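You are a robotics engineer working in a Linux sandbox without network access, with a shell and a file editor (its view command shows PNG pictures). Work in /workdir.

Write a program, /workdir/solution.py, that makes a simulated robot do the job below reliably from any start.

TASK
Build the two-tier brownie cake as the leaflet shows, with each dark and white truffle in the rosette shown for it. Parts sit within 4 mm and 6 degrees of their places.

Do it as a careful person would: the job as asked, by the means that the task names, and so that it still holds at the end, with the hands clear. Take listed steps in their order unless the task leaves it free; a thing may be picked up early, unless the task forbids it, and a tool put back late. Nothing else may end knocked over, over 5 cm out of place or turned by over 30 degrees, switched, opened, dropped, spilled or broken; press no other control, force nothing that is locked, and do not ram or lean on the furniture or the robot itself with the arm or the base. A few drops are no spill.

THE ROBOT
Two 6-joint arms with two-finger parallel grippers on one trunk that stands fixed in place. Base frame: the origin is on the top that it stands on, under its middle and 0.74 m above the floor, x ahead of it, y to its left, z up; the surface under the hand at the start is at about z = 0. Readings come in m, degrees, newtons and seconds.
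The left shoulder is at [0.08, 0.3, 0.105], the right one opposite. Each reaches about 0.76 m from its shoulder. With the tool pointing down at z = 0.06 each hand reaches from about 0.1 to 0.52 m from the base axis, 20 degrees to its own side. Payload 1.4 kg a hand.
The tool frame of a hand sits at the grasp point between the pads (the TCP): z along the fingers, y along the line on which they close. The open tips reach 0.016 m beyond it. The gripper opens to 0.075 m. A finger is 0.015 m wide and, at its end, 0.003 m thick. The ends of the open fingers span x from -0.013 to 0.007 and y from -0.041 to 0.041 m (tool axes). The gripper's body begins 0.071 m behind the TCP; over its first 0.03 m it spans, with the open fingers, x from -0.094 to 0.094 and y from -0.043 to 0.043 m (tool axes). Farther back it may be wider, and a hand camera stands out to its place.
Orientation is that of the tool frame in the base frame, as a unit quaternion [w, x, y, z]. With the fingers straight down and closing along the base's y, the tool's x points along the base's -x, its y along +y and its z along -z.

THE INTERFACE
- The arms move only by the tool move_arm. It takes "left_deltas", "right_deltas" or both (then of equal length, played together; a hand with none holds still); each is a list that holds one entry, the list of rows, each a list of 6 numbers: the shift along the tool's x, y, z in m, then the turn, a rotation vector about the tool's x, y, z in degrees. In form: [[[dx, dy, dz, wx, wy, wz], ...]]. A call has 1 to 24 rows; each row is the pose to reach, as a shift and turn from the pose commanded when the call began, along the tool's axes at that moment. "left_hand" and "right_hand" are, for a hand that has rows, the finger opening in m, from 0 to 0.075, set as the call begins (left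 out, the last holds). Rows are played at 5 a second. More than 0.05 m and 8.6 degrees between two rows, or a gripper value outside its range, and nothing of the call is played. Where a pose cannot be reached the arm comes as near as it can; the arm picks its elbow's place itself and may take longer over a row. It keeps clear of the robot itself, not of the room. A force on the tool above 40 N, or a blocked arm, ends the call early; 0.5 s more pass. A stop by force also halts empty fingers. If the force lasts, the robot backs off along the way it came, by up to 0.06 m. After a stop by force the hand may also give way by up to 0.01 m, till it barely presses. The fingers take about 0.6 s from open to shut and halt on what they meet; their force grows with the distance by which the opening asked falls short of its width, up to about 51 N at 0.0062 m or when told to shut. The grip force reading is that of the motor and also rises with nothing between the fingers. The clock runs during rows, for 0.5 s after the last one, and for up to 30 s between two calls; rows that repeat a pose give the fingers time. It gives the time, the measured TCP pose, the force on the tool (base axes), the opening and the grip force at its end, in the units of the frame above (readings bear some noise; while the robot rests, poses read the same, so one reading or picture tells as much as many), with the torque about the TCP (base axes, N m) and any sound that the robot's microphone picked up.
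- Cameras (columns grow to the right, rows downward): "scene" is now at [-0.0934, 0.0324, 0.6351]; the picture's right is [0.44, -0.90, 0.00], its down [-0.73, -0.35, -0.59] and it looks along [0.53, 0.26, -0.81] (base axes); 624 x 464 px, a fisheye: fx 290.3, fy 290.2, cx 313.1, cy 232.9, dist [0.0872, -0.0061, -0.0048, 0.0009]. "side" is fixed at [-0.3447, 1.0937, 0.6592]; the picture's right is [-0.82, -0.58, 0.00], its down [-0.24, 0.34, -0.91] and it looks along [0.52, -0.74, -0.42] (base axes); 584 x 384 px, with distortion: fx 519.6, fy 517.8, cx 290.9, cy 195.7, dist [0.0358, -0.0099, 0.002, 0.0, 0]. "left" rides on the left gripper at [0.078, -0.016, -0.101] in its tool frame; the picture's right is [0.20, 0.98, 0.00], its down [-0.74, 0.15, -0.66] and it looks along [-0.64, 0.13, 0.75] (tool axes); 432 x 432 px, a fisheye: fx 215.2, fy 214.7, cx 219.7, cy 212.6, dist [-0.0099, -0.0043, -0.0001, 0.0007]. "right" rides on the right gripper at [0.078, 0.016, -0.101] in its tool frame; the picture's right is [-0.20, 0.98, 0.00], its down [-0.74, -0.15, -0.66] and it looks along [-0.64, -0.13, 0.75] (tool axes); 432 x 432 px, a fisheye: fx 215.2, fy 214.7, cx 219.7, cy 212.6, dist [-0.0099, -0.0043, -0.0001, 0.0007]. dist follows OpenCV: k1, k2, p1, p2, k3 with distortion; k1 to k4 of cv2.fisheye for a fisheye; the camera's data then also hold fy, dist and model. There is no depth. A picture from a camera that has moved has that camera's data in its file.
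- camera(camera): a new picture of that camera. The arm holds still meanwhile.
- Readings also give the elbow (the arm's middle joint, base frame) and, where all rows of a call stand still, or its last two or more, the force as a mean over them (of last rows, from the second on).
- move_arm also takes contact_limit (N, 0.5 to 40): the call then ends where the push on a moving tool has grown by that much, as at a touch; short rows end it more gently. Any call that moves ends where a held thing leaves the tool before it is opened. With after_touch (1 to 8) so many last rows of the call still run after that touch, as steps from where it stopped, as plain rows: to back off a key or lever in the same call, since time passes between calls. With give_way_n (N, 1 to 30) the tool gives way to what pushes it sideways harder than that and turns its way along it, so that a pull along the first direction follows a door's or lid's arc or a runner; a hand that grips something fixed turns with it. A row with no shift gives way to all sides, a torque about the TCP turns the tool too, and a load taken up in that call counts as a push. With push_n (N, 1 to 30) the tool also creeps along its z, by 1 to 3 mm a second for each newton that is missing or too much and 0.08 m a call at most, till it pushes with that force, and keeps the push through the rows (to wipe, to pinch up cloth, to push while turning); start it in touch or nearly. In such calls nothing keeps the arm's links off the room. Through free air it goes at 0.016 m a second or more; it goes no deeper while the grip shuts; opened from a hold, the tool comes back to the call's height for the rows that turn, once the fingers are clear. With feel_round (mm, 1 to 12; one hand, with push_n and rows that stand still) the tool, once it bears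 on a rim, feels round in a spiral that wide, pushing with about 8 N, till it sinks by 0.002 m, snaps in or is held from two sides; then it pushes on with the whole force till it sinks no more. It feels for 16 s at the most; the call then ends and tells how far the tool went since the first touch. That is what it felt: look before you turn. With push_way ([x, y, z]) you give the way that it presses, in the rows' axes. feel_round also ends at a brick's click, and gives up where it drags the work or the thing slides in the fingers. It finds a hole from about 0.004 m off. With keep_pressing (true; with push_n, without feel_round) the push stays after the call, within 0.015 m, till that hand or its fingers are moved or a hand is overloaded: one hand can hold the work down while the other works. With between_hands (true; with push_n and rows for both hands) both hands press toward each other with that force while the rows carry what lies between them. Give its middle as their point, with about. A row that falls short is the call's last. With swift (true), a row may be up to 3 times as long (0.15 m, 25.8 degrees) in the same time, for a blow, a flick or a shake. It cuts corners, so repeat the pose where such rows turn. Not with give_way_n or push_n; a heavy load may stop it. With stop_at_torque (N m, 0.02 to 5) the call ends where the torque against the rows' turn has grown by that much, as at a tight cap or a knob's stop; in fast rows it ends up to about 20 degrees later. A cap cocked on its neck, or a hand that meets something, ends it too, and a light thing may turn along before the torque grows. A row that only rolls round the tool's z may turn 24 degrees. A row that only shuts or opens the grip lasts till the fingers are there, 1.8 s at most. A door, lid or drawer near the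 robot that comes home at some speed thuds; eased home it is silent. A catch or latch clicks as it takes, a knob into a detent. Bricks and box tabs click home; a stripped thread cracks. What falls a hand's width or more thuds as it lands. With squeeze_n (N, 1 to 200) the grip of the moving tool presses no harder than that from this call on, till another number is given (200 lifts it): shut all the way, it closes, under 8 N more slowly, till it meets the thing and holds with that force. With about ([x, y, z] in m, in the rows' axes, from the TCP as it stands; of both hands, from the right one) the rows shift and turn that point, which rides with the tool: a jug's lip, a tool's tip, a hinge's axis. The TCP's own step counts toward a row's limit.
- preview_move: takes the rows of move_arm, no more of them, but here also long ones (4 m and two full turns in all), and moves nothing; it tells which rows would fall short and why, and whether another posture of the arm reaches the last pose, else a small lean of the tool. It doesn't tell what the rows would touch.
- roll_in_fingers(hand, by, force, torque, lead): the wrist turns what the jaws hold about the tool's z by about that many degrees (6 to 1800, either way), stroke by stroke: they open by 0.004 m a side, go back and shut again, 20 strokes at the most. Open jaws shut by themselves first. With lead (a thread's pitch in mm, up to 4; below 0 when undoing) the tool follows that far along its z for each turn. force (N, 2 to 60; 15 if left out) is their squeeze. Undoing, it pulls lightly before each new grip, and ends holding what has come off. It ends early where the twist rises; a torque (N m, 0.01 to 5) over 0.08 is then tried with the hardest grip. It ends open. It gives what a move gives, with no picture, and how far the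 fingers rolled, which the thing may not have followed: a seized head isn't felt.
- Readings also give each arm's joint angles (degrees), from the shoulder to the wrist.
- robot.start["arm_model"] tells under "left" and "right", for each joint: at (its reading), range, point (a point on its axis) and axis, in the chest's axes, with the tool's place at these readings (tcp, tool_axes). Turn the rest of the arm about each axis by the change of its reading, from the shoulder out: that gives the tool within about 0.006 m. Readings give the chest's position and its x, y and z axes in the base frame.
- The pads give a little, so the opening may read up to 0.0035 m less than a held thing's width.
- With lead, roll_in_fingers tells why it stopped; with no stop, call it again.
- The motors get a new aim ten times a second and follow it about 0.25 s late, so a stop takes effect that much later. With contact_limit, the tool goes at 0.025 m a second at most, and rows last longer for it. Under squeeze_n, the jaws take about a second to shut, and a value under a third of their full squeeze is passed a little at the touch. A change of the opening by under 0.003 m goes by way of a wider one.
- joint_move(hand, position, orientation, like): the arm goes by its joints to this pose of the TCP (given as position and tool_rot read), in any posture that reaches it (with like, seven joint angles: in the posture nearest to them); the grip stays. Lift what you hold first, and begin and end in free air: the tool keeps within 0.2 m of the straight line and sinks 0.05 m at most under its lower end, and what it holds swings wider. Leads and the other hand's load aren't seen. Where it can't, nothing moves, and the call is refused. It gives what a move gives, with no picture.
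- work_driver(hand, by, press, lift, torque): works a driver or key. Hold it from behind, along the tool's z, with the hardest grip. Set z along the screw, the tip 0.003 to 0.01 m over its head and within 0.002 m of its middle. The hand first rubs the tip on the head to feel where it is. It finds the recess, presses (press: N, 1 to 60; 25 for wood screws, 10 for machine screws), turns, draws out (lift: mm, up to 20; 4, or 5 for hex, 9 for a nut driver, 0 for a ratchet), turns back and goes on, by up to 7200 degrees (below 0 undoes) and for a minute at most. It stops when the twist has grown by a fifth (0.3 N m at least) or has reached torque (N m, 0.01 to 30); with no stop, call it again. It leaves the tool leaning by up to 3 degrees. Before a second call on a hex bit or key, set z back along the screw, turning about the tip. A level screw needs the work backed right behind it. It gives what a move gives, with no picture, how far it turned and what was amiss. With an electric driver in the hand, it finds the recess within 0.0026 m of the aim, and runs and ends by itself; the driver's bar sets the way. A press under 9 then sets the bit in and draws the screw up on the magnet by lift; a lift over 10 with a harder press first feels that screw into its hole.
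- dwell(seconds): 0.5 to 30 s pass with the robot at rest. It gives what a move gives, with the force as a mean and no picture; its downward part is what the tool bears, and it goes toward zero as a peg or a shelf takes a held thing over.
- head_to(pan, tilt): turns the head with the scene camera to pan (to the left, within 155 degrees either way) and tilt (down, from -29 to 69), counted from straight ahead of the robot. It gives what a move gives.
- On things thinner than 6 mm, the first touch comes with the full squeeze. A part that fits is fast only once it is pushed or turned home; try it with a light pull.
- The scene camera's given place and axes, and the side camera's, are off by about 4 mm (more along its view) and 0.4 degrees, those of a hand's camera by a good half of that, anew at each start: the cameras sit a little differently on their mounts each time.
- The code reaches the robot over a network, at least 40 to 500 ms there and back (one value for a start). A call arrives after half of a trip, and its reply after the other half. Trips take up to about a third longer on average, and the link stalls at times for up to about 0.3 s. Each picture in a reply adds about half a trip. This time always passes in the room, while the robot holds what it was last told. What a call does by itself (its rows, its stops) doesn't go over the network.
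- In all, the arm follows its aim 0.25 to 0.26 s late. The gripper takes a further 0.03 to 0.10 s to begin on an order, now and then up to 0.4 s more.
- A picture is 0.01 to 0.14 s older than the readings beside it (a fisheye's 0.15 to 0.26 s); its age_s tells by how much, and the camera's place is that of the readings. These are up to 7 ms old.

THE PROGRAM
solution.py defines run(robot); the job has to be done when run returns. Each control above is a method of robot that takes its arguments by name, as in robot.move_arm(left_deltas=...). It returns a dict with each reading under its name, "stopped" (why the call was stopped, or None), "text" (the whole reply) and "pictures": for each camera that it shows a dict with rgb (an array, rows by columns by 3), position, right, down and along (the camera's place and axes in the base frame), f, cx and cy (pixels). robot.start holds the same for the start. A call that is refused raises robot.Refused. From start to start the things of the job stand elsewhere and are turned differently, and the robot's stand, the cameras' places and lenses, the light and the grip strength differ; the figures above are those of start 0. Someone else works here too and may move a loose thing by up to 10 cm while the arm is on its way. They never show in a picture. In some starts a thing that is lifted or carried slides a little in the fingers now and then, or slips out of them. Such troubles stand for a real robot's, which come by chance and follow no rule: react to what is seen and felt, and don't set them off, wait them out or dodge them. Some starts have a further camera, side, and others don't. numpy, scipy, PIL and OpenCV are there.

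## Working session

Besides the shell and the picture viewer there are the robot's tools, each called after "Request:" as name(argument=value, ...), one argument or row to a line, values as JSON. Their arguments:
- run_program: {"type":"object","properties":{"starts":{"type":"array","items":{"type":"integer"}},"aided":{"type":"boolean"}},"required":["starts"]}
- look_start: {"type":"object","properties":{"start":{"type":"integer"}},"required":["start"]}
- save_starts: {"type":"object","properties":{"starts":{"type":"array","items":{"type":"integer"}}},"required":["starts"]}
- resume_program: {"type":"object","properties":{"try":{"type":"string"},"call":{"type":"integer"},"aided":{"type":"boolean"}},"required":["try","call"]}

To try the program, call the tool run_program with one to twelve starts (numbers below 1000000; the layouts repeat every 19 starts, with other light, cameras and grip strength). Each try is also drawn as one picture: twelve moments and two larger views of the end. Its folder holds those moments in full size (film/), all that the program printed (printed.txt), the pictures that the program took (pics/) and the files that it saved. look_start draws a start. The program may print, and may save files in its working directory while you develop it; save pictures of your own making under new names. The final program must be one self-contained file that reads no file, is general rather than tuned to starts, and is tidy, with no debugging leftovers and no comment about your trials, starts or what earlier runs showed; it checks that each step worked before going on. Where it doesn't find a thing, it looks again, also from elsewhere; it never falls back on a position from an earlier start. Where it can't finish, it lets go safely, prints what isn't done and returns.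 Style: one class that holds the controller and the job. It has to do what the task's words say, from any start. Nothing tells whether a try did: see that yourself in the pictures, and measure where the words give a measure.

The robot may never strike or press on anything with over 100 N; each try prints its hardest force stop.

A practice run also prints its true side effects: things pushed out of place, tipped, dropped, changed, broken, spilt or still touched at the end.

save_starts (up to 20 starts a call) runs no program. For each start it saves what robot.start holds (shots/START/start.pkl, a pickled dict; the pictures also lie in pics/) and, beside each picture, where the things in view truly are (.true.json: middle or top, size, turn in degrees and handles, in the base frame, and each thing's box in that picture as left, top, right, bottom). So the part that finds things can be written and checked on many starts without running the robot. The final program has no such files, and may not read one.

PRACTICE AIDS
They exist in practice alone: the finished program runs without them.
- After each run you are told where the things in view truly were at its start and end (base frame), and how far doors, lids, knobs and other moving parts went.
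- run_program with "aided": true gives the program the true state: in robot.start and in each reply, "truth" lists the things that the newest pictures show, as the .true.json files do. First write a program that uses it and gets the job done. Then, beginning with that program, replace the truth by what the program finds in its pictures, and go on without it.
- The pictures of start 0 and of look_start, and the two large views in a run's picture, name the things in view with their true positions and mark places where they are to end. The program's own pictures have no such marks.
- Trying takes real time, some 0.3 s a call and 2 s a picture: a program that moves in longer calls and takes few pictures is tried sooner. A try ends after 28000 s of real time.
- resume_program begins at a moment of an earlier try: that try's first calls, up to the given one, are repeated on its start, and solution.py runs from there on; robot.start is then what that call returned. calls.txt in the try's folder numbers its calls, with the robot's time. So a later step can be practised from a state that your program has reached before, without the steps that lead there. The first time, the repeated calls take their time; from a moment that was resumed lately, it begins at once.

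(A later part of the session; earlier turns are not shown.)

View /workdir/v/m.png

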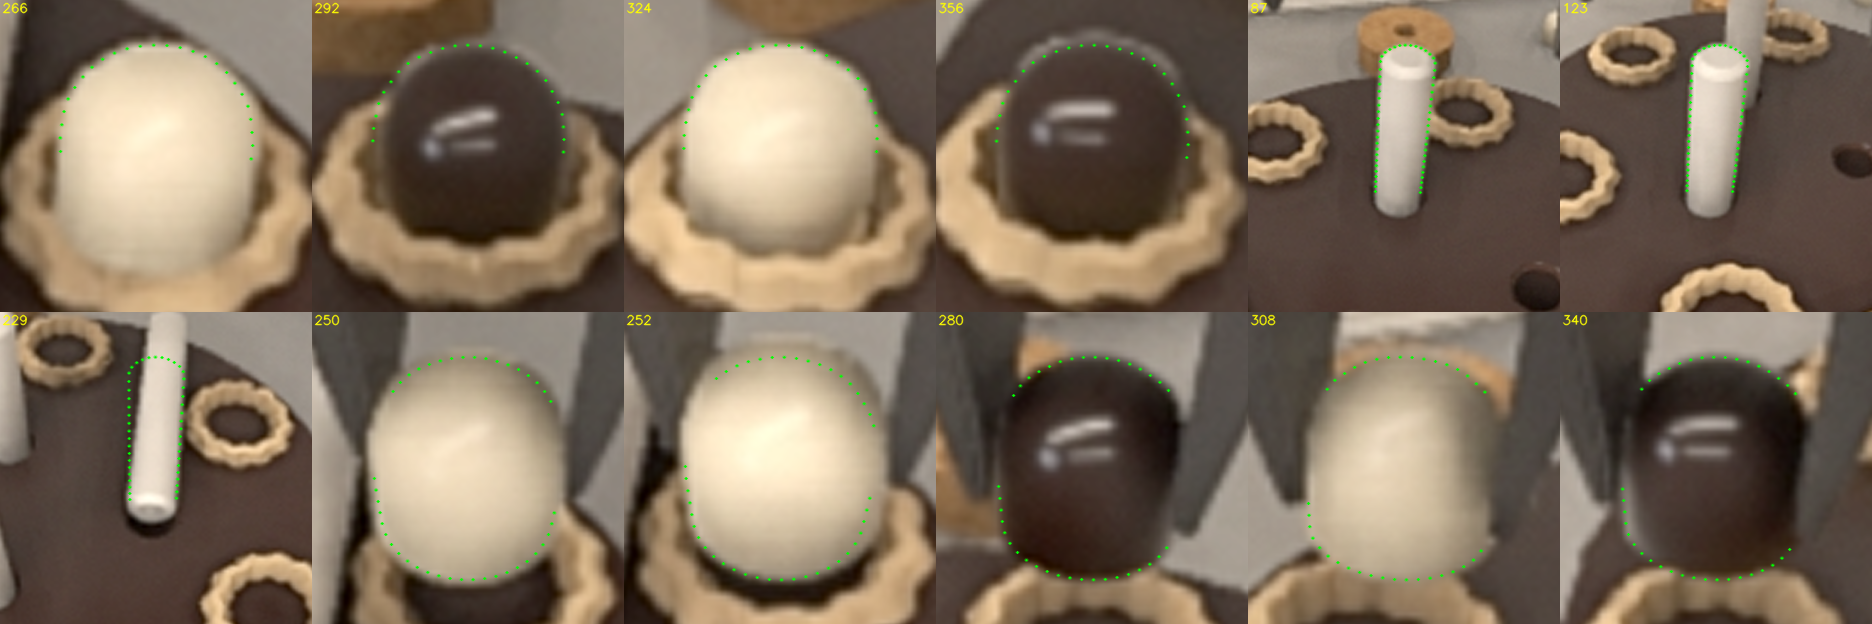

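```bash
cd /workdir && ls && wc -l src/*.py && cat mk.sh && cat src/a_geom.py
```

```text
F.pkl
O.pkl
an1.py
an2.py
an3.py
an4.py
base.py
cam.py
dev_base.py
dev_fix.py
dev_truth.py
dv.py
dv2.py
e1.py
e2.py
e3.py
f1.py
f2.py
f3.py
fake.py
kin.py
kin_body.py
mk.sh
o1.txt
o2.txt
pics
runs
sd
shots
solution.py
src
src_v1
start0
t1.py
t10.py
t11.py
t12.py
t13.py
t14.py
t15.py
t16.py
t17.py
t18.py
t19.py
t2.py
t20.py
t3.py
t4.py
t5.py
t6.py
t7.py
t8.py
t9.py
tl.py
v
vis0.py
vm.py
x1.py
x2.py
x3.py
  274 src/a_geom.py
  111 src/b_kinds.py
  266 src/c_vision.py
   26 src/d_grip.py
  252 src/e_motion.py
  158 src/f_look.py
  130 src/g_handle.py
  136 src/h_place.py
 1353 total
#!/bin/bash
cd /workdir; cat src/[a-z]_*.py "$@" > solution.py; python -c "import ast;ast.parse(open('/workdir/solution.py').read())"
"""Builds the two-tier brownie cake with two soft arms, from pictures alone.

Lengths are in metres, joint angles, yaws and pitches in degrees, rotation vectors in radians.
A pose is a 4 x 4 matrix in the base frame; most helpers also take stacks of them.
"""
from itertools import product
from types import SimpleNamespace as Record

import cv2
import numpy as np
from scipy.spatial import ConvexHull
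from scipy.spatial.transform import Rotation

MM = 1e-3
DEG = np.pi / 180
UP = np.array([0.0, 0.0, 1.0])


# ------------------------------------------------------------------ poses

def unit(v):
    return v / np.maximum(np.linalg.norm(v, axis=-1, keepdims=True), 1e-12)


def pose(place=(0, 0, 0), turn=(0, 0, 0)):
    """The pose with this origin and this rotation vector."""
    place, turn = np.broadcast_arrays(np.asarray(place, float), np.asarray(turn, float))
    T = np.zeros(place.shape[:-1] + (4, 4))
    T[..., :3, :3] = Rotation.from_rotvec(turn.reshape(-1, 3).copy()).as_matrix().reshape(T[..., :3, :3].shape)
    T[..., :3, 3] = place
    T[..., 3, 3] = 1
    return T


def upright(place, yaw=0.0):
    return pose(place, np.multiply.outer(yaw, UP) * DEG)


def pointing(place, yaw, pitch):
    """A tool that closes level, tipped by pitch from straight down toward the heading yaw."""
    return upright(place, yaw) @ pose(turn=np.multiply.outer(180 - np.asarray(pitch), [0, DEG, 0]))


def lifted(T, height):
    return pose(np.multiply.outer(height, UP)) @ T


def inverse(T):
    return np.linalg.inv(T)


def carry(T, points):
    return points @ np.swapaxes(T[..., :3, :3], -1, -2) + T[..., None, :3, 3]


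def gap(A, B):
    """The shift and the rotation vector that lead from pose B to pose A, in the outer axes."""
    R = A[..., :3, :3] @ np.swapaxes(B[..., :3, :3], -1, -2)
    turn = Rotation.from_matrix(R.reshape(-1, 3, 3)).as_rotvec().reshape(R.shape[:-1])
    return np.concatenate([A[..., :3, 3] - B[..., :3, 3], turn], -1)


def heading(v):
    return np.arctan2(v[..., 1], v[..., 0]) / DEG


def wrapped(angle):
    return (angle + 180) % 360 - 180


def tilt(T):
    return np.arccos(np.clip(T[2, 2], -1, 1)) / DEG


def spread(shift_mm, turn_deg):
    """Standard deviations of a pose."""
    return np.r_[np.broadcast_to(shift_mm, 3) * MM, np.broadcast_to(turn_deg, 3) * DEG]


def around(count, first=0.0):
    """Level unit vectors, evenly round a circle."""
    angle = (first + np.arange(count) * 360 / count) * DEG
    return np.c_[np.cos(angle), np.sin(angle), np.zeros(count)]


# ------------------------------------------------------------------ shapes (given in mm)

def lathe(*profile, sides=48):
    """Level circles of points, each given by radius and height."""
    return np.vstack([around(sides) * r + UP * z for r, z in profile]) * MM


def block(xs, ys, zs):
    """All points with these coordinates."""
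    return np.array(list(product(xs, ys, zs)), float) * MM


def slab(xs, ys, zs, corner=5):
    """A block with rounded upright edges."""
    ways = around(16, 11.25)
    inner = np.c_[np.where(ways[:, 0] < 0, xs[0] + corner, xs[1] - corner), np.where(ways[:, 1] < 0, ys[0] + corner, ys[1] - corner)]
    return np.vstack([np.c_[inner + ways[:, :2] * corner * 1.02, np.full(16, z)] for z in zs]) * MM


def solid(corners):
    """A convex body: its bounding planes and a ball round it."""
    planes = np.unique(ConvexHull(corners).equations.round(6), axis=0)
    middle = (corners.min(0) + corners.max(0)) / 2
    return Record(planes=planes, middle=middle, radius=np.linalg.norm(corners - middle, axis=1).max())


def post(radius, foot, top):
    return solid(lathe((radius * 1.01, foot), (radius * 1.01, top), sides=16))


def placed(body, T):
    return Record(planes=body.planes @ inverse(T), middle=T[:3, :3] @ body.middle + T[:3, 3], radius=body.radius)


def beads(radius, *corners):
    """Balls (x, y, z, radius) in a row along a chain of points."""
    rows = [np.linspace(a, b, int(np.ceil(np.linalg.norm(np.subtract(b, a)) / max(radius, 7))) + 1)
            for a, b in zip(corners, corners[1:] or corners)]
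    points = np.unique(np.vstack(rows).round(3), axis=0)
    return np.c_[points, np.full(len(points), radius)] * MM


def hoop(radius, z, thickness):
    """Balls along the inside of a round edge."""
    count = int(2 * np.pi * radius / max(1.4 * thickness, 9))
    return np.c_[around(count) * (radius - thickness) + UP * z, np.full(count, thickness)] * MM


def clearance(balls, bodies, most=0.05):
    """For each set of balls, the least room to any of the bodies."""
    room = np.full(balls.shape[:-1], most)
    for body in bodies:
        near = np.linalg.norm(balls[..., :3] - body.middle, axis=-1) - balls[..., 3] < body.radius + most
        close = balls[near]
        distance = (close[:, :3] @ body.planes[:, :3].T + body.planes[:, 3]).max(1) - close[:, 3]
        room[near] = np.minimum(room[near], distance)
    return room.min(-1)


def hidden(eye, points, bodies, margin):
    """Which points have one of the bodies between them and the eye."""
    behind = np.zeros(len(points), bool)
    for body in bodies:
        outside = body.planes[:, :3] @ eye + body.planes[:, 3] - margin
        rate = (points - eye) @ body.planes[:, :3].T + 1e-12
        crossing = -outside / rate
        enter = np.where(rate < 0, crossing, 0).max(1).clip(0)
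        leave = np.where(rate > 0, crossing, 1).min(1).clip(None, 1)
        behind |= enter < leave
    return behind


# ------------------------------------------------------------------ the arms

JOINTS = [0, 1, 3, 4, 5, 6]
FRICTION = np.array([0.35, 0.95, 0.85, 0.6, 0.68, 0.62])        # how far a joint trails its aim
PLAY = np.array([0.19, 0.06, 0.02, 0.05, 0.12, 0.11])        # how far a link trails its motor
FLEX = np.array([0, 0.067, 0.106, 0.515, 0.737, 0])             # degrees per N m
# What is learnt about an arm: joint offsets, shift and tilt of its base, shift and turn of its camera.
ARM_DOUBT = np.r_[0.6, 0.8, 0.5, 3.5, 1.8, 3.5, spread([15, 15, 0.8], [0.6, 0.6, 0.01]), spread(2.2, 0.22)]
PARKED = np.array([-12.0, -42, 128, 45, 90, 0])
POLE = solid(block((-70, 28), (-40, 40), (0, 700)))             # it carries the head
OPEN = 0.075
# A finger from its tip back: tool z, x of its far side, thickness. Its near side is at x = 7.5.
FINGER = ((16, -8, 3), (-12, -30, 7), (-46, -50, 25), (-71, -65, 25))
FINGER_BODIES = [solid(np.vstack([block((far, 7.5), (0, side * thick), (z,)) for z, far, thick in pair]))
                 for side in (-1, 1) for pair in (FINGER[:2], FINGER[1:])]
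FINGER_BALLS = np.vstack([beads(r, (7.5 - r, r, z), (far + r, r, z)) for z, far, r in (
    (14.5, -8, 1.5), (9, -13, 2), (2, -19, 2.5), (-6, -25, 3), (-14, -31, 4), (-23, -37, 6.5),
    (-34, -43, 9.5), (-47, -51, 12.5), (-62, -60, 12.5))])
PALM_BODY = solid(block((-94, 14), (-62, 62), (-190, -58)))
PALM_BALLS = np.vstack([beads(15, (-80, y, -86), (0, y, -86)) for y in (-33, 0, 33)]
                       + [beads(17, (20, y, -92), (78, y, -92)) for y in (-18, 18)]
                       + [beads(20, (75, 0, -112), (-10, 0, -170)), beads(36, (-44, 0, -115), (-44, 0, -190))])


def make_arm(name, start):
    model, chest = start["arm_model"][name], np.array(start["chest position"])
    axes = unit(np.array(model["axis"], float)[JOINTS])
    points = np.array(model["point"])[JOINTS] + chest
    screws = np.zeros((6, 4, 4))
    screws[:, :3, :3] = np.cross(np.eye(3), axes[:, None])
    screws[:, :3, 3] = np.cross(points, axes)
    home = pose(np.array(model["tcp"]) + chest, Rotation.from_matrix(np.transpose(model["tool_axes"])).as_rotvec())
    return Record(name=name, side=np.sign(points[0, 1]), axes=axes, points=points, screws=screws, home=home,
                  at=np.array(model["at"])[JOINTS], limits=np.array(model["range"])[JOINTS],
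                  errors=np.zeros(len(ARM_DOUBT)), friction=FRICTION.copy(), sag=np.zeros(6), way=np.zeros(6),
                  q=np.array(start[f"{name}_joint angles"])[JOINTS], aim=None, synced=False, mount=None,
                  calibrated=False, held=None, grip=None, opening=OPEN)


def linkage(arm, q):
    """The tool's pose as the motors would read it, with each joint's axis and a point on it."""
    T, axes, points = np.eye(4), [], []
    for j, screw in enumerate(arm.screws):
        angle = (q[..., j, None, None] - arm.at[j]) * DEG
        T = T @ (np.eye(4) + np.sin(angle) * screw + (1 - np.cos(angle)) * (screw @ screw))
        axes.append(T[..., :3, :3] @ arm.axes[j])
        points.append(T[..., :3, :3] @ arm.points[j] + T[..., :3, 3])
    return T @ arm.home, np.stack(axes, -2), np.stack(points, -2)


def read_tool(arm, q):
    return linkage(arm, q)[0]


def levers(arm, q, point=(0, 0, 0)):
    """How far a point of the tool shifts and the tool turns for a degree of each joint."""
    T, axes, points = linkage(arm, q)
    return np.concatenate([np.cross(axes, carry(T, np.array([point])) - points), axes], -1) * DEG


def true_tool(arm, q, errors=None):
    """The tool's pose with the arm's learnt errors and its sag under its own weight."""
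    errors = arm.errors if errors is None else errors
    T, axes, points = linkage(arm, q + errors[..., :6])
    weights = ((1.3, 1, (points[..., 1, :] + points[..., 2, :]) / 2),
               (1.0, 2, (points[..., 2, :] + points[..., 3, :]) / 2),
               (0.6, 3, points[..., 4, :]), (0.9, 5, T[..., :3, 3] - 0.11 * T[..., :3, 2]))
    torque = sum((np.cross(place[..., None, :] - points, -9.81 * mass * UP) * axes).sum(-1) * (np.arange(6) <= last)
                 for mass, last, place in weights)
    base = pose(arm.points[0] + errors[..., 6:9], errors[..., 9:12]) @ pose(-arm.points[0])
    return base @ read_tool(arm, q + errors[..., :6] + FLEX * torque)


def solve(arm, goal, q=None, model=true_tool, rounds=12):
    """Joint angles that bring the tool to the goal, and whether they do so well within the joints' ranges."""
    if q is None:
        q = np.tile([0.0, 10, 90, 50, 90, 0], goal.shape[:-2] + (1,))
        bearing = heading(goal[..., :3, 3] - 0.1 * goal[..., :3, 2] - arm.points[0])
        q[..., 0] = -bearing * arm.side
        q[..., 5] = wrapped(heading(goal[..., :3, 1]) - 90 - bearing).clip(-100, 100) * arm.side
    q = q + np.zeros(goal.shape[:-2] + (6,))
    scale = np.array([1, 1, 1, 0.2, 0.2, 0.2])
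    for _ in range(rounds):
        miss = gap(goal, model(arm, q)) * scale
        if np.abs(miss).max() < 1e-5:
            break
        effect = levers(arm, q) / DEG * scale
        normal = effect @ np.swapaxes(effect, -1, -2) + 1e-5 * np.eye(6)
        step = np.linalg.solve(normal, effect @ miss[..., None])[..., 0] / DEG
        q = q + step / np.maximum(1, np.abs(step).max(-1, keepdims=True) / 30)
    return q, (np.abs(miss).max(-1) < 3e-4) & (leeway(arm, q) > 0)


def leeway(arm, q):
    """Degrees left to the nearest limit; a bent elbow keeps the arm stiff and off its own base."""
    low = np.maximum(arm.limits[:, 0] + 2, [-125, -60, 14, -80, 25, -180])
    high = np.minimum(arm.limits[:, 1] - 2, [125, 100, 146, 180, 155, 180])
    return np.minimum(q - low, high - q).min(-1)


def arm_balls(arm, q, opening, load=None):
    """Balls that fill the arm, its hand and a load (balls in the tool frame) in each posture."""
    T = true_tool(arm, q)
    points = linkage(arm, q)[2]
    mix = np.vstack([np.linspace(np.eye(6)[a], np.eye(6)[a + 1], n, endpoint=False)
                     for a, n in ((1, 7), (2, 7), (3, 2), (4, 1))])
    links = np.concatenate([mix @ points, np.full(q.shape[:-1] + (len(mix), 1), 0.045)], -1)
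    finger = FINGER_BALLS + [0, opening / 2, 0, 0]
    hand = np.vstack([PALM_BALLS, finger, finger * [1, -1, 1, 1]] + ([] if load is None else [load]))
    radii = np.broadcast_to(hand[:, 3:], q.shape[:-1] + (len(hand), 1))
    return np.concatenate([links, np.concatenate([carry(T, hand[:, :3]), radii], -1)], -2)


def hand_bodies(T, opening):
    shifts = [pose([0, side * opening / 2, 0]) for side in (-1, -1, 1, 1)]
    return [placed(body, T @ shift) for body, shift in zip(FINGER_BODIES, shifts)] + [placed(PALM_BODY, T)]
```

```bash
cd /workdir && cat src/b_kinds.py
```

```text
# ------------------------------------------------------------------ the things
# A thing's frame is at the middle of its foot. The cake's -y side has the plaque's slot.

# Colours as ranges of brightness, redness and yellowness, all measured against the grey table.
GREY = (0.3, 2.0), (-0.025, 0.005), (-0.025, 0.01)
TAN = (0.35, 1.3), (0.16, 0.5), (0.17, 0.5)
GLAZE = (0.1, 0.5), (0.11, 0.28), (-0.02, 0.1)
BROWN = (0.15, 0.5), (0.17, 0.35), (0.04, 0.16)
BITTER = (0.05, 0.5), (0.05, 0.15), (-0.02, 0.06)
MILK = (0.25, 0.8), (0.28, 0.45), (0.12, 0.27)
CREAM = (0.65, 1.9), (0.02, 0.08), (0.07, 0.15)
ICING = (0.7, 1.8), (0.05, 0.16), (0.1, 0.22)
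PLASTIC = (1.3, 2.4), (-0.015, 0.02), (-0.005, 0.03)
PRINT = (0.7, 2.2), (0.025, 0.07), (0.035, 0.08)
PINK = (0.3, 1.3), (0.3, 1.0), (-0.45, -0.08)

CAKE_TOP = 52 * MM
ROSETTES = around(6) * 75.8 * MM
HOLES = around(3, 90) * 32.9 * MM
SLOT = np.array([0, -86.4 * MM, 0])


def kind(name, outlines, bodies, height, patches=(), ring=None, yaws=(0,), balls=None, width=0.0, tips=0.0, squeeze=10):
    """What a kind of thing looks like and how it is held.

    outlines are convex sets of points, each with the sign of the step in brightness out across its rim (0: any).
    patches are points on the thing with their colour; the points of the ring lack the first patch's colour.
    width is the part between the fingers, tips how high over the foot they end, squeeze their force.
    """
    return Record(name=name, outlines=outlines, bodies=bodies, height=height * MM, patches=patches, ring=ring,
                  yaws=np.array(yaws, float), balls=balls, width=width * MM, tips=tips * MM, squeeze=squeeze)


def rod(name, radius, length, bevel, colour, sign, **grip):
    shape = lathe((radius - bevel, 0), (radius, bevel), (radius, length - bevel), (radius - bevel, length))
    return kind(name, [(shape, sign)], [post(radius, 0, length)], length,
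                [(block((0,), (0,), np.linspace(0.4, 0.9, 5) * length), colour)],
                balls=beads(radius, (0, 0, radius), (0, 0, length - radius)), width=2 * radius, **grip)


def truffle(name, colour):
    shape = lathe((11.3, 0), (11.9, 8), (11.9, 12), (11.4, 15.6), (10.1, 18.3), (8, 20.3), (5, 21.7), (0, 22.4))
    return kind(name, [(shape, 0)], [post(12, 0, 22)], 22, [(lathe((8.5, 11), sides=8), colour)], lathe((21, 11), sides=8),
                balls=beads(12, (0, 0, 11)), width=24, tips=9.5, squeeze=8)


def layer(name, height, hole, colour, icing=None):
    top = (lathe((icing, height + 0.7)), -1) if icing else (lathe((29.7, height)), 0)
    outlines = [(lathe((29.7, 0), (29.7, height)), 0), top, (lathe((hole, height)), 1)]
    return kind(name, outlines, [post(29.7, 0, height)], height, [(lathe((13, height), (23, height), sides=7), colour)],
                lathe((47, height / 2), sides=10), balls=hoop(29.7, height / 2, height / 2), width=59, tips=5)


CAKE = kind("cake", [], [post(118, 0, 4), post(100, 0, 53.5), solid(block((-18, 18), (-95, -78), (50, 61)))]
            + [placed(post(19, 50, 61), pose(place)) for place in ROSETTES], 61,
            [(np.vstack([lathe((48, 52), sides=6), around(6, 30)[[0, 1, 2, 3, 5]] * 0.086 + CAKE_TOP * UP]), GLAZE),
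             (np.vstack([lathe((15.6, 59), sides=4) + place for place in ROSETTES]), TAN),
             (block((-10, 0, 10), (-92.5, -80), (60,)), TAN)], lathe((150, 20), sides=10), range(0, 360, 6))
RACK = kind("pillar rack", [(slab((-20.3, 20.3), (-69, 69), zs), 0) for zs in ((0, 23), (23,))],
            [solid(block((-20.3, 20.3), (-69, 69), (0, 23)))], 23, [(block((-13, 13), (-61, -23, 23, 61), (23,)), TAN)],
            np.vstack([block((-42, 42), (-50, 0, 50), (12,)), block((-10, 10), (-88, 88), (12,))]), range(-90, 90, 10))
HOLDER = kind("candle holder", [(slab((-20.3, 20.3), ys, zs), 0) for ys, zs in (
                  ((-73, 20.3), (0, 3)), ((-20.3, 20.3), (0, 19.5)), ((-20.3, 20.3), (19.5,)))],
              [solid(block((-20.3, 20.3), (-20.3, 20.3), (0, 19.5))), solid(block((-9, 9), (-69, -29), (0, 13)))], 20,
              [(np.vstack([block((-13, 13), (-13, 13), (19,)), block((-13, 13), (-64, -36), (4,))]), TAN),
               (block((0,), (0,), (45, 55, 65)), PINK)],
              np.vstack([block((-42, 42), (-55, 5), (10,)), block((-10, 10), (-92, 40), (10,))]), range(0, 360, 12))
SLOPE = pose(turn=[0, -60 * DEG, 0])
LEAFLET = kind("leaflet", [(carry(SLOPE, block((2, 303), (-210, 210), (0,))), 0)],
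               [solid(np.vstack([block((0, 200), (-210, 210), (0,)), block((152,), (-210, 210), (263,))]))], 263,
               [(carry(SLOPE, np.vstack([block((18, 280), (-130, 0, 130), (0,)), block((18, 90, 180, 280), (-194, 194), (0,))])), PRINT)],
               carry(SLOPE, np.vstack([block((-18, 325), (-170, -60, 60, 170), (0,)), block((20, 130, 240), (-230, 230), (0,))])),
               range(-48, 49, 4))
PILLAR = rod("pillar", 7.5, 95, 1.5, PLASTIC, -1, tips=56, squeeze=15)
CANDLE = rod("candle", 5, 70, 0.3, PINK, 0, tips=38)
DARK = truffle("dark truffle", BITTER)
WHITE = truffle("white truffle", CREAM)
PLAQUE = kind("plaque", [(block((-17, 17), (-2.5, 2.5), (0, 36)), 0)], [solid(block((-17, 17), (-2.5, 2.5), (0, 36)))], 36,
              [(block((-11, 0, 11), (0,), (14, 31)), MILK)], width=5, tips=16,
              balls=np.vstack([beads(2.5, (-14.5, 0, z), (14.5, 0, z)) for z in (2.5, 18, 33.5)]))
PLATE = kind("tier plate", [(lathe((49.3, 10), (49.3, 14)), 0), (lathe((4.7, 14), (4.7, 60), (3.5, 62)), 0)],
             [post(50, 0, 14), post(4.7, 14, 62)], 62, [(lathe((22, 14), (41, 14), sides=8), PLASTIC)], lathe((64, 10), sides=12),
             balls=np.vstack([hoop(50, 7, 7), hoop(30, 7, 7)]), width=9.5, tips=22, squeeze=20)
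SOCKETS = kind("sockets", [(lathe((8.3, 3)) + hole, 1) for hole in HOLES], [], 10)
BROWNIE = layer("brownie layer", 20, 6, BROWN)
COFFEE = layer("coffee sponge layer", 20, 6, TAN)
ICED = layer("iced top layer", 23, 6.8, ICING, icing=28.7)

# What stands on the table, large things first, and what stands in the rack and the holder.
LOOSE = [LEAFLET, CAKE, RACK, HOLDER, PLATE, COFFEE, ICED, BROWNIE] + [WHITE, DARK] * 3
STORED = ([(PILLAR, RACK, pose([0, y * MM, 4 * MM])) for y in (-45, 0, 45)]
          + [(CANDLE, HOLDER, pose(4 * MM * UP)), (PLAQUE, HOLDER, upright([0, -49 * MM, 4 * MM], -90))])
LOST = np.array([0.05, 0.05, 0.5])     # doubt about x, y and yaw of a thing that may have been moved


def site(sort, on, place, entry, yaws=range(0, 360, 15)):
    """Where a part belongs in the frame of the thing it goes on, how far above that it first meets it, its turns there."""
    return Record(kind=sort, on=on, T=pose(place), entry=entry * MM, spins=upright([0, 0, 0], np.array(yaws, float)))


PILLAR_DEPTH = 35.5
# The leaflet's steps in their order. White and dark truffles take turns; the plaque's writing faces outward.
STEPS = ([site(PILLAR, CAKE, hole + (CAKE_TOP - PILLAR_DEPTH * MM) * UP, PILLAR_DEPTH) for hole in HOLES]
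         + [site(sort, CAKE, place + CAKE_TOP * UP, 7.5) for sort, place in zip([WHITE, DARK] * 3, ROSETTES)]
         + [site(PLAQUE, CAKE, SLOT + CAKE_TOP * UP, 9, [0]),
            site(PLATE, CAKE, 102 * MM * UP, 9.5, [0, 120, 240]),
            site(BROWNIE, PLATE, 14 * MM * UP, 48),
            site(COFFEE, PLATE, 34 * MM * UP, 28),
            site(ICED, PLATE, 54 * MM * UP, 8),
            site(CANDLE, ICED, 8 * MM * UP, 15)])
```

```bash
cd /workdir && cat src/c_vision.py src/d_grip.py
```

```text
# ------------------------------------------------------------------ pictures

def camera_pose(picture):
    axes = np.transpose([picture["right"], picture["down"], picture["along"]])
    return pose(picture["position"], Rotation.from_matrix(axes).as_rotvec())


def make_view(picture, T):
    """A picture with its camera's pose and lens, and the pixels that show nothing of use."""
    rgb = np.asarray(picture["rgb"])
    rows, columns = np.indices(rgb.shape[:2])
    rim = (rgb.max(2) < 6) & (np.hypot(columns - picture["cx"], rows - picture["cy"]) > 0.9 * picture["f"])
    blind = cv2.dilate(rim.astype(np.uint8), np.ones((13, 13)))
    blind[:5] = blind[-5:] = blind[:, :5] = blind[:, -5:] = 1
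    return Record(rgb=rgb, tone=cv2.GaussianBlur(rgb.astype(np.float32), (0, 0), 0.7), blind=blind, T=T,
                  focus=np.array([picture["f"], picture["fy"]]), centre=np.array([picture["cx"], picture["cy"]]),
                  bend=np.r_[picture["dist"][3::-1], 1], bodies=[])


def project(view, points):
    seen = (points - view.T[:3, 3]) @ view.T[:3, :3]
    off = np.hypot(seen[..., 0], seen[..., 1]) + 1e-12
    angle = np.arctan2(off, seen[..., 2])
    return view.centre + view.focus * seen[..., :2] * (angle * np.polyval(view.bend, angle ** 2) / off)[..., None]


def sight(view, pixels):
    """The directions in which these pixels look."""
    flat = (pixels - view.centre) / view.focus
    angle = off = np.linalg.norm(flat, axis=-1, keepdims=True) + 1e-12
    for _ in range(8):
        angle = off / np.polyval(view.bend, angle ** 2)
    return np.concatenate([flat * np.sin(angle) / off, np.cos(angle)], -1) @ view.T[:3, :3].T


def sample(image, pixels, outside=0):
    count = pixels.size // 2
    grid = np.resize(pixels.astype(np.float32), (count // 512 + 1, 512, 2))
    how = cv2.INTER_NEAREST if image.dtype == np.uint8 else cv2.INTER_CUBIC if count < 1e5 else cv2.INTER_LINEAR
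    values = cv2.remap(image, grid, None, how, borderValue=outside).reshape((-1,) + image.shape[2:])
    return values[:count].reshape(pixels.shape[:-1] + image.shape[2:])


def visible(view, points, bodies, margin=1.5 * MM):
    return (sample(view.blind, project(view, points), 1) == 0) & ~hidden(view.T[:3, 3], points, view.bodies + bodies, margin)


# ------------------------------------------------------------------ outlines and their match with a picture

SWELL = 0.4     # pixels by which blur may make an outline look larger or smaller


def convex_outline(corners, eye, step):
    """Points along the outline of a convex body as seen from the eye, step radians apart, with outward normals."""
    ahead = unit(corners.mean(0) - eye)
    across = unit(np.cross(ahead, np.eye(3)[np.abs(ahead).argmin()]))
    rays = corners - eye
    flat = rays @ np.c_[across, np.cross(ahead, across)] / (rays @ ahead).clip(1e-3)[:, None]
    order = cv2.convexHull((flat * 1e3).astype(np.float32), returnPoints=False).ravel()
    ring = corners[np.r_[order, order[0]]]
    run = np.r_[0, np.cumsum(np.linalg.norm(np.diff(unit(ring - eye), axis=0), axis=1))]
    count = int(np.clip(run[-1] / step, 12, 140))
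    at = (np.arange(count) + 0.5) * run[-1] / count
    points = np.stack([np.interp(at, run, column) for column in ring.T], 1)
    normals = unit(np.cross(np.diff(ring, axis=0)[np.searchsorted(run, at) - 1], points - eye))
    return points, normals * np.sign((normals * (points - corners.mean(0))).sum(1))[:, None]


def piping_outline(line, outward, half_width, half_height, eye):
    """One side of the outline of a level bead of oval section that runs along the line."""
    normals = unit(np.cross(np.cross(UP, outward), line - eye))
    normals *= np.sign((normals * outward).sum(1))[:, None]
    level, high = (normals * outward).sum(1) * half_width, normals[:, 2] * half_height
    size = np.hypot(level, high)[:, None] + 1e-12
    return line + (outward * (level * half_width)[:, None] + np.outer(high * half_height, UP)) / size, normals


def cake_outline(eye):
    pieces, ways = [], around(24, 7.5)
    for place, side in product(ROSETTES, (1, -1)):
        pieces.append(piping_outline(place + 56.9 * MM * UP + ways * 15.6 * MM, side * ways, 3.8 * MM, 4.4 * MM, eye) + (-1,))
    for place in HOLES:
        pieces.append(piping_outline(place + 53 * MM * UP + around(10) * 7.5 * MM, around(10), 1e-6, 1e-6, eye) + (1,))
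    for side in (-1, 1):
        line = SLOT + np.linspace([-12, side * 8.3, 58.3], [12, side * 8.3, 58.3], 6) * MM
        pieces.append(piping_outline(line, np.tile([0.0, side, 0], (6, 1)), 1e-6, 4.5 * MM, eye) + (-1,))
    points, normals = piping_outline(around(96, 2) * 99 * MM + 52 * MM * UP, around(96, 2), MM, MM, eye)
    far = normals[:, 2] > 0.05
    return pieces + [(points[far], normals[far], 1)]


def outline(view, sort, T, bodies, margin):
    """Where a thing of this kind at T shows its edges: points, pixels, normals in the picture, signs and weights.

    The few points across the end of a long thing get weight enough to count against the many along its sides.
    """
    eye = carry(inverse(T), view.T[None, :3, 3])[0]
    if sort is CAKE:
        pieces = cake_outline(eye)
    else:
        pieces = [convex_outline(corners, eye, 2.2 / view.focus[0]) + (sign,) for corners, sign in sort.outlines]
    points, normals = (np.vstack([piece[k] for piece in pieces]) for k in (0, 1))
    signs = np.concatenate([np.full(len(piece[0]), piece[2]) for piece in pieces])
    showing = ~hidden(eye, points, sort.bodies if sort is HOLDER or sort is PLATE else [], -1.2 * MM)
    points, normals = carry(T, points), normals @ T[:3, :3].T
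    pixels = project(view, points)
    along = unit(project(view, points + 1e-4 * np.cross(normals, unit(points - view.T[:3, 3]))) - pixels)
    across = along[:, ::-1] * [-1, 1]
    across *= np.sign(((project(view, points + 1e-4 * normals) - pixels) * across).sum(1))[:, None]
    keep = showing & visible(view, points, bodies, margin)
    weights = (2 + np.exp(6 * (across[keep] @ across[keep].T - 1)).sum(1)) ** -0.7
    return Record(points=points[keep], pixels=pixels[keep], across=across[keep], signs=signs[keep],
                  weights=weights / max(weights.sum(), 1e-9), share=keep.sum() / showing.sum())


def steepness(change, signs):
    """How strong a change of colour is as an edge of the given sign; tints count more than shades."""
    shade = change.mean(-1)
    tint = ((change - shade[..., None]) ** 2).mean(-1)
    return np.where(signs == 0, np.sqrt(shade ** 2 + 8 * tint), signs * change[..., :2].mean(-1))


def nearest_edges(view, line, reach):
    """For each outline point, how many pixels outward its best edge lies, and how strong that is."""
    steps = np.arange(-reach - 1, reach + 1.01, 0.5)
    probe = line.pixels[:, None] + steps[:, None] * line.across[:, None]
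    along = (line.across[:, ::-1] * [-1, 1])[:, None]
    profile = sum(sample(view.tone, probe + k * along) for k in (-1, 0, 1)) / 3
    grain = 2 * np.sqrt(profile.mean((1, 2)).clip(0) + 4)
    slope = steepness(profile[:, 2:] - profile[:, :-2], line.signs[:, None]) / grain[:, None]
    left, middle, right = slope[:, :-2], slope[:, 1:-1], slope[:, 2:]
    merit = np.sqrt(middle.clip(0)) * (middle >= left) * (middle >= right) * np.exp(-0.5 * (steps[2:-2] / reach) ** 2)
    best = np.arange(len(merit)), merit.argmax(1)
    bend = np.minimum(left[best] - 2 * middle[best] + right[best], -1e-9)
    found = merit[best] > 0
    return (steps[2:-2][best[1]] + 0.25 * (left[best] - right[best]) / bend) * found, middle[best] * found


def rough_match(view, sort, T, bodies, moves, margin):
    """Tries the outline at each of the moves and returns the pose where it lies best; far moves count a little less."""
    line = outline(view, sort, T, bodies, margin)
    if len(line.points) < 6:
        return T
    some = slice(None, None, 1 + len(line.points) // 200)
    probe = project(view, carry(moves, line.points[some]))
    far = np.mean((probe - line.pixels[some]) ** 2, (1, 2))
    soft = cv2.GaussianBlur(np.sqrt(view.tone), (0, 0), 1.6 if len(moves) > 3000 else 0.8)
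    slopes = [cv2.Sobel(soft, -1, *way) / 8 * (1 - view.blind[..., None]) for way in ((1, 0), (0, 1))]
    change = sum(sample(slopes[k], probe) * line.across[some, k, None] for k in (0, 1))
    merit = steepness(change, line.signs[some]).clip(-0.25, 0.4) @ line.weights[some]
    return moves[(merit * (1 - 0.25 * far / (far.max() + 1e-9))).argmax()] @ T


def level_moves(view, T, reach):
    """Shifts over the table, up to reach, about a pixel apart."""
    pixel = np.linalg.norm(T[:3, 3] - view.T[:3, 3]) / view.focus[0]
    ticks = np.linspace(-reach, reach, 2 * int(min(reach / pixel + 1, 16)) + 1)
    return pose(np.array(list(product(ticks, ticks, [0]))))


def camera_swings(view, T):
    """What it looks like when a camera is aimed up to 10 degrees otherwise than it is read."""
    ahead = unit(T[:3, 3] - view.T[:3, 3])
    across = unit(np.cross(ahead, view.T[:3, 1]))
    ticks = np.linspace(-10, 10, 35)
    turns = np.array(list(product(ticks, ticks, np.linspace(-7.5, 7.5, 7)))) @ [across, np.cross(ahead, across), ahead]
    return pose(view.T[:3, 3], turns * DEG) @ pose(-view.T[:3, 3])


def match(view, sort, guess, doubt, bodies, moves=None, pivot=None, margin=1.5 * MM):
    """Fits a thing's pose to its edges in the view, beginning at the best of the moves from the guess.

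    doubt holds the standard deviations of the guess in the axes of the pivot, by default at the thing's foot.
    The result has the pose T, what the edges tell about it (info), the share of the outline that was
    in view, and the share of that which found its edge (score).
    """
    pivot = pose(guess[:3, 3]) if pivot is None else pivot
    nudges = pivot @ pose(*np.split(1e-5 * np.eye(6), 2, axis=1)) @ inverse(pivot)
    prior = np.diag(1 / np.r_[doubt, SWELL] ** 2)
    T = guess if moves is None else rough_match(view, sort, guess, bodies, moves, margin)
    for width in (6, 4, 3, 2.5, 2.5) if sort is CAKE else (3, 3, 2, 2):
        line = outline(view, sort, T, bodies, margin)
        if len(line.points) < 6:
            return Record(T=guess, score=0.0, share=0.0)
        found, strength = nearest_edges(view, line, width)
        strong = ((strength - 0.08) / 0.3).clip(0, 1)
        effect = ((project(view, carry(nudges, line.points)) - line.pixels) * line.across).sum(-1).T / 1e-5
        rows = np.c_[effect, -line.signs if line.signs.all() else line.signs == 0]
        so_far = np.r_[gap(inverse(pivot) @ T @ inverse(guess) @ pivot, np.eye(4)), 0]
        step = np.zeros(7)
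        for _ in range(6):
            weight = strong / (1 + ((found - rows @ step) / (width / 4 + 0.1)) ** 2) ** 2 / 0.6 ** 2
            info = rows.T @ (rows * weight[:, None])
            step = np.linalg.solve(info + prior, rows.T @ (weight * found) - prior @ so_far)
        T = pivot @ pose(step[:3], step[3:6]) @ inverse(pivot) @ T
    return Record(T=T, info=info[:6, :6] - np.outer(info[:6, 6], info[6, :6]) / (info[6, 6] + prior[6, 6]), share=line.share,
                  score=line.weights @ ((np.abs(found - rows @ step) < 0.9) * strong.clip(0, 0.5) * 2))


# ------------------------------------------------------------------ colours, and finding things by them

def table_points(step, xs=(-0.06, 0.7), ys=(-0.75, 0.85)):
    return np.array(list(product(np.arange(*xs, step), np.arange(*ys, step), [0])))


def table_grey(view, bodies):
    """The colour of the table in this view, or None where too little of it shows."""
    points = table_points(0.02, (0.05, 0.56), (-0.5, 0.6))
    colours = sample(view.tone, project(view, points))[visible(view, points, bodies)]
    if len(colours) < 60:
        return None
    order = np.argsort(colours.sum(1))
    return np.median(colours[order[int(0.3 * len(order)):int(0.85 * len(order))]], 0)


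def hues(tone, grey):
    colour = tone / grey
    light = colour.mean(-1, keepdims=True)
    return np.concatenate([light, -np.diff(colour) / (light + 0.15)], -1).astype(np.float32)


def likeness(view, colour, points):
    """How much the view has this colour at each of the points, from 0 to 1."""
    low, high = np.transpose(colour)
    hue = sample(view.hue, project(view, points))
    outside = np.maximum(low - hue, hue - high).clip(0) / (0.012 + np.array([0.12, 0.1, 0.1]) * np.abs(low + high) / 2)
    return np.exp(-0.5 * (outside ** 2).sum(-1))


def colouring(view, sort, T, bodies):
    """How well the parts of the thing that are in view have its colour."""
    points, colour = sort.patches[0]
    points = carry(T, points)
    showing = visible(view, points, bodies)
    return likeness(view, colour, points)[showing].mean() if showing.any() else 0.0


def sighting(view, sort, bodies):
    """The best fit of a thing of this kind that stands on the table and is none of the bodies, or None."""
    size = np.linalg.norm(sort.ring[:, :2], axis=1).max()
    large = sort is LEAFLET or sort is CAKE
    step = 0.012 if sort is LEAFLET else 0.004 if size < 0.03 else 0.006
    places = table_points(step)
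    points, colour = sort.patches[0]
    core = places[:, None] + (points[:6] if large else around(4) * size * 0.2 + points[0, 2] * UP)
    places = places[likeness(view, colour, core).mean(1) > 0.4]
    places = places[visible(view, places + points[0, 2] * UP, bodies, 2 * MM)]
    if not len(places):
        return None
    trials = upright(places[:, None], sort.yaws).reshape(-1, 4, 4)
    merit = (np.mean([likeness(view, shade, carry(trials, spots)).mean(1) for spots, shade in sort.patches], 0)
             - 0.7 * likeness(view, colour, carry(trials, sort.ring)).mean(1))
    merit *= likeness(view, GREY, carry(trials, sort.ring)).mean(1) > 0.35
    fits = []
    while merit.max() > 0.5 and len(fits) < 8:
        k = merit.argmax()
        doubt = spread([8, 8, 1], [0.3, 0.3, 5]) * (2 if sort is LEAFLET else 1)
        fits.append(match(view, sort, trials[k], doubt, bodies, level_moves(view, trials[k], step)))
        fits[-1].merit = merit[k]
        merit[np.linalg.norm(trials[:, :3, 3] - trials[k, :3, 3], axis=1) < 0.8 * size] = 0
    if DEBUG: print(sort.name, [(fit.T[:2, 3].round(3), round(fit.merit, 2), round(fit.score, 2), round(fit.share, 2)) for fit in fits])  #DEV
    fits = [fit for fit in fits if fit.score > (0.4 if large else 0.65) and fit.share > 0.55]
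    return max(fits, key=lambda fit: fit.score * fit.merit, default=None)
DEBUG = 0  #DEV


# ------------------------------------------------------------------ grips

APPROACH = 0.025        # a carried thing comes to rest this far above what it goes into
LETTING_GO = 0.014      # and the fingers open this much wider than it


def gape(sort):
    return min(sort.width + 0.022, OPEN)


def hover(sort):
    """How far above its grasp the hand is clear of a thing."""
    return max(sort.height - sort.tips + 0.026, 0.045)


def centred(grip, sort):
    """The pose in the tool's frame that a thing takes as the flat fingers close on it."""
    if sort is PLAQUE:
        turn = np.cross(grip[:3, 1], [0, np.sign(grip[1, 1]), 0])
    else:
        turn = np.cross(grip[:3, 2], unit(grip[:3, 2] * [1, 0, 1]))
    grip = pose(turn=turn) @ grip
    grip[1, 3] = 0
    return grip
```

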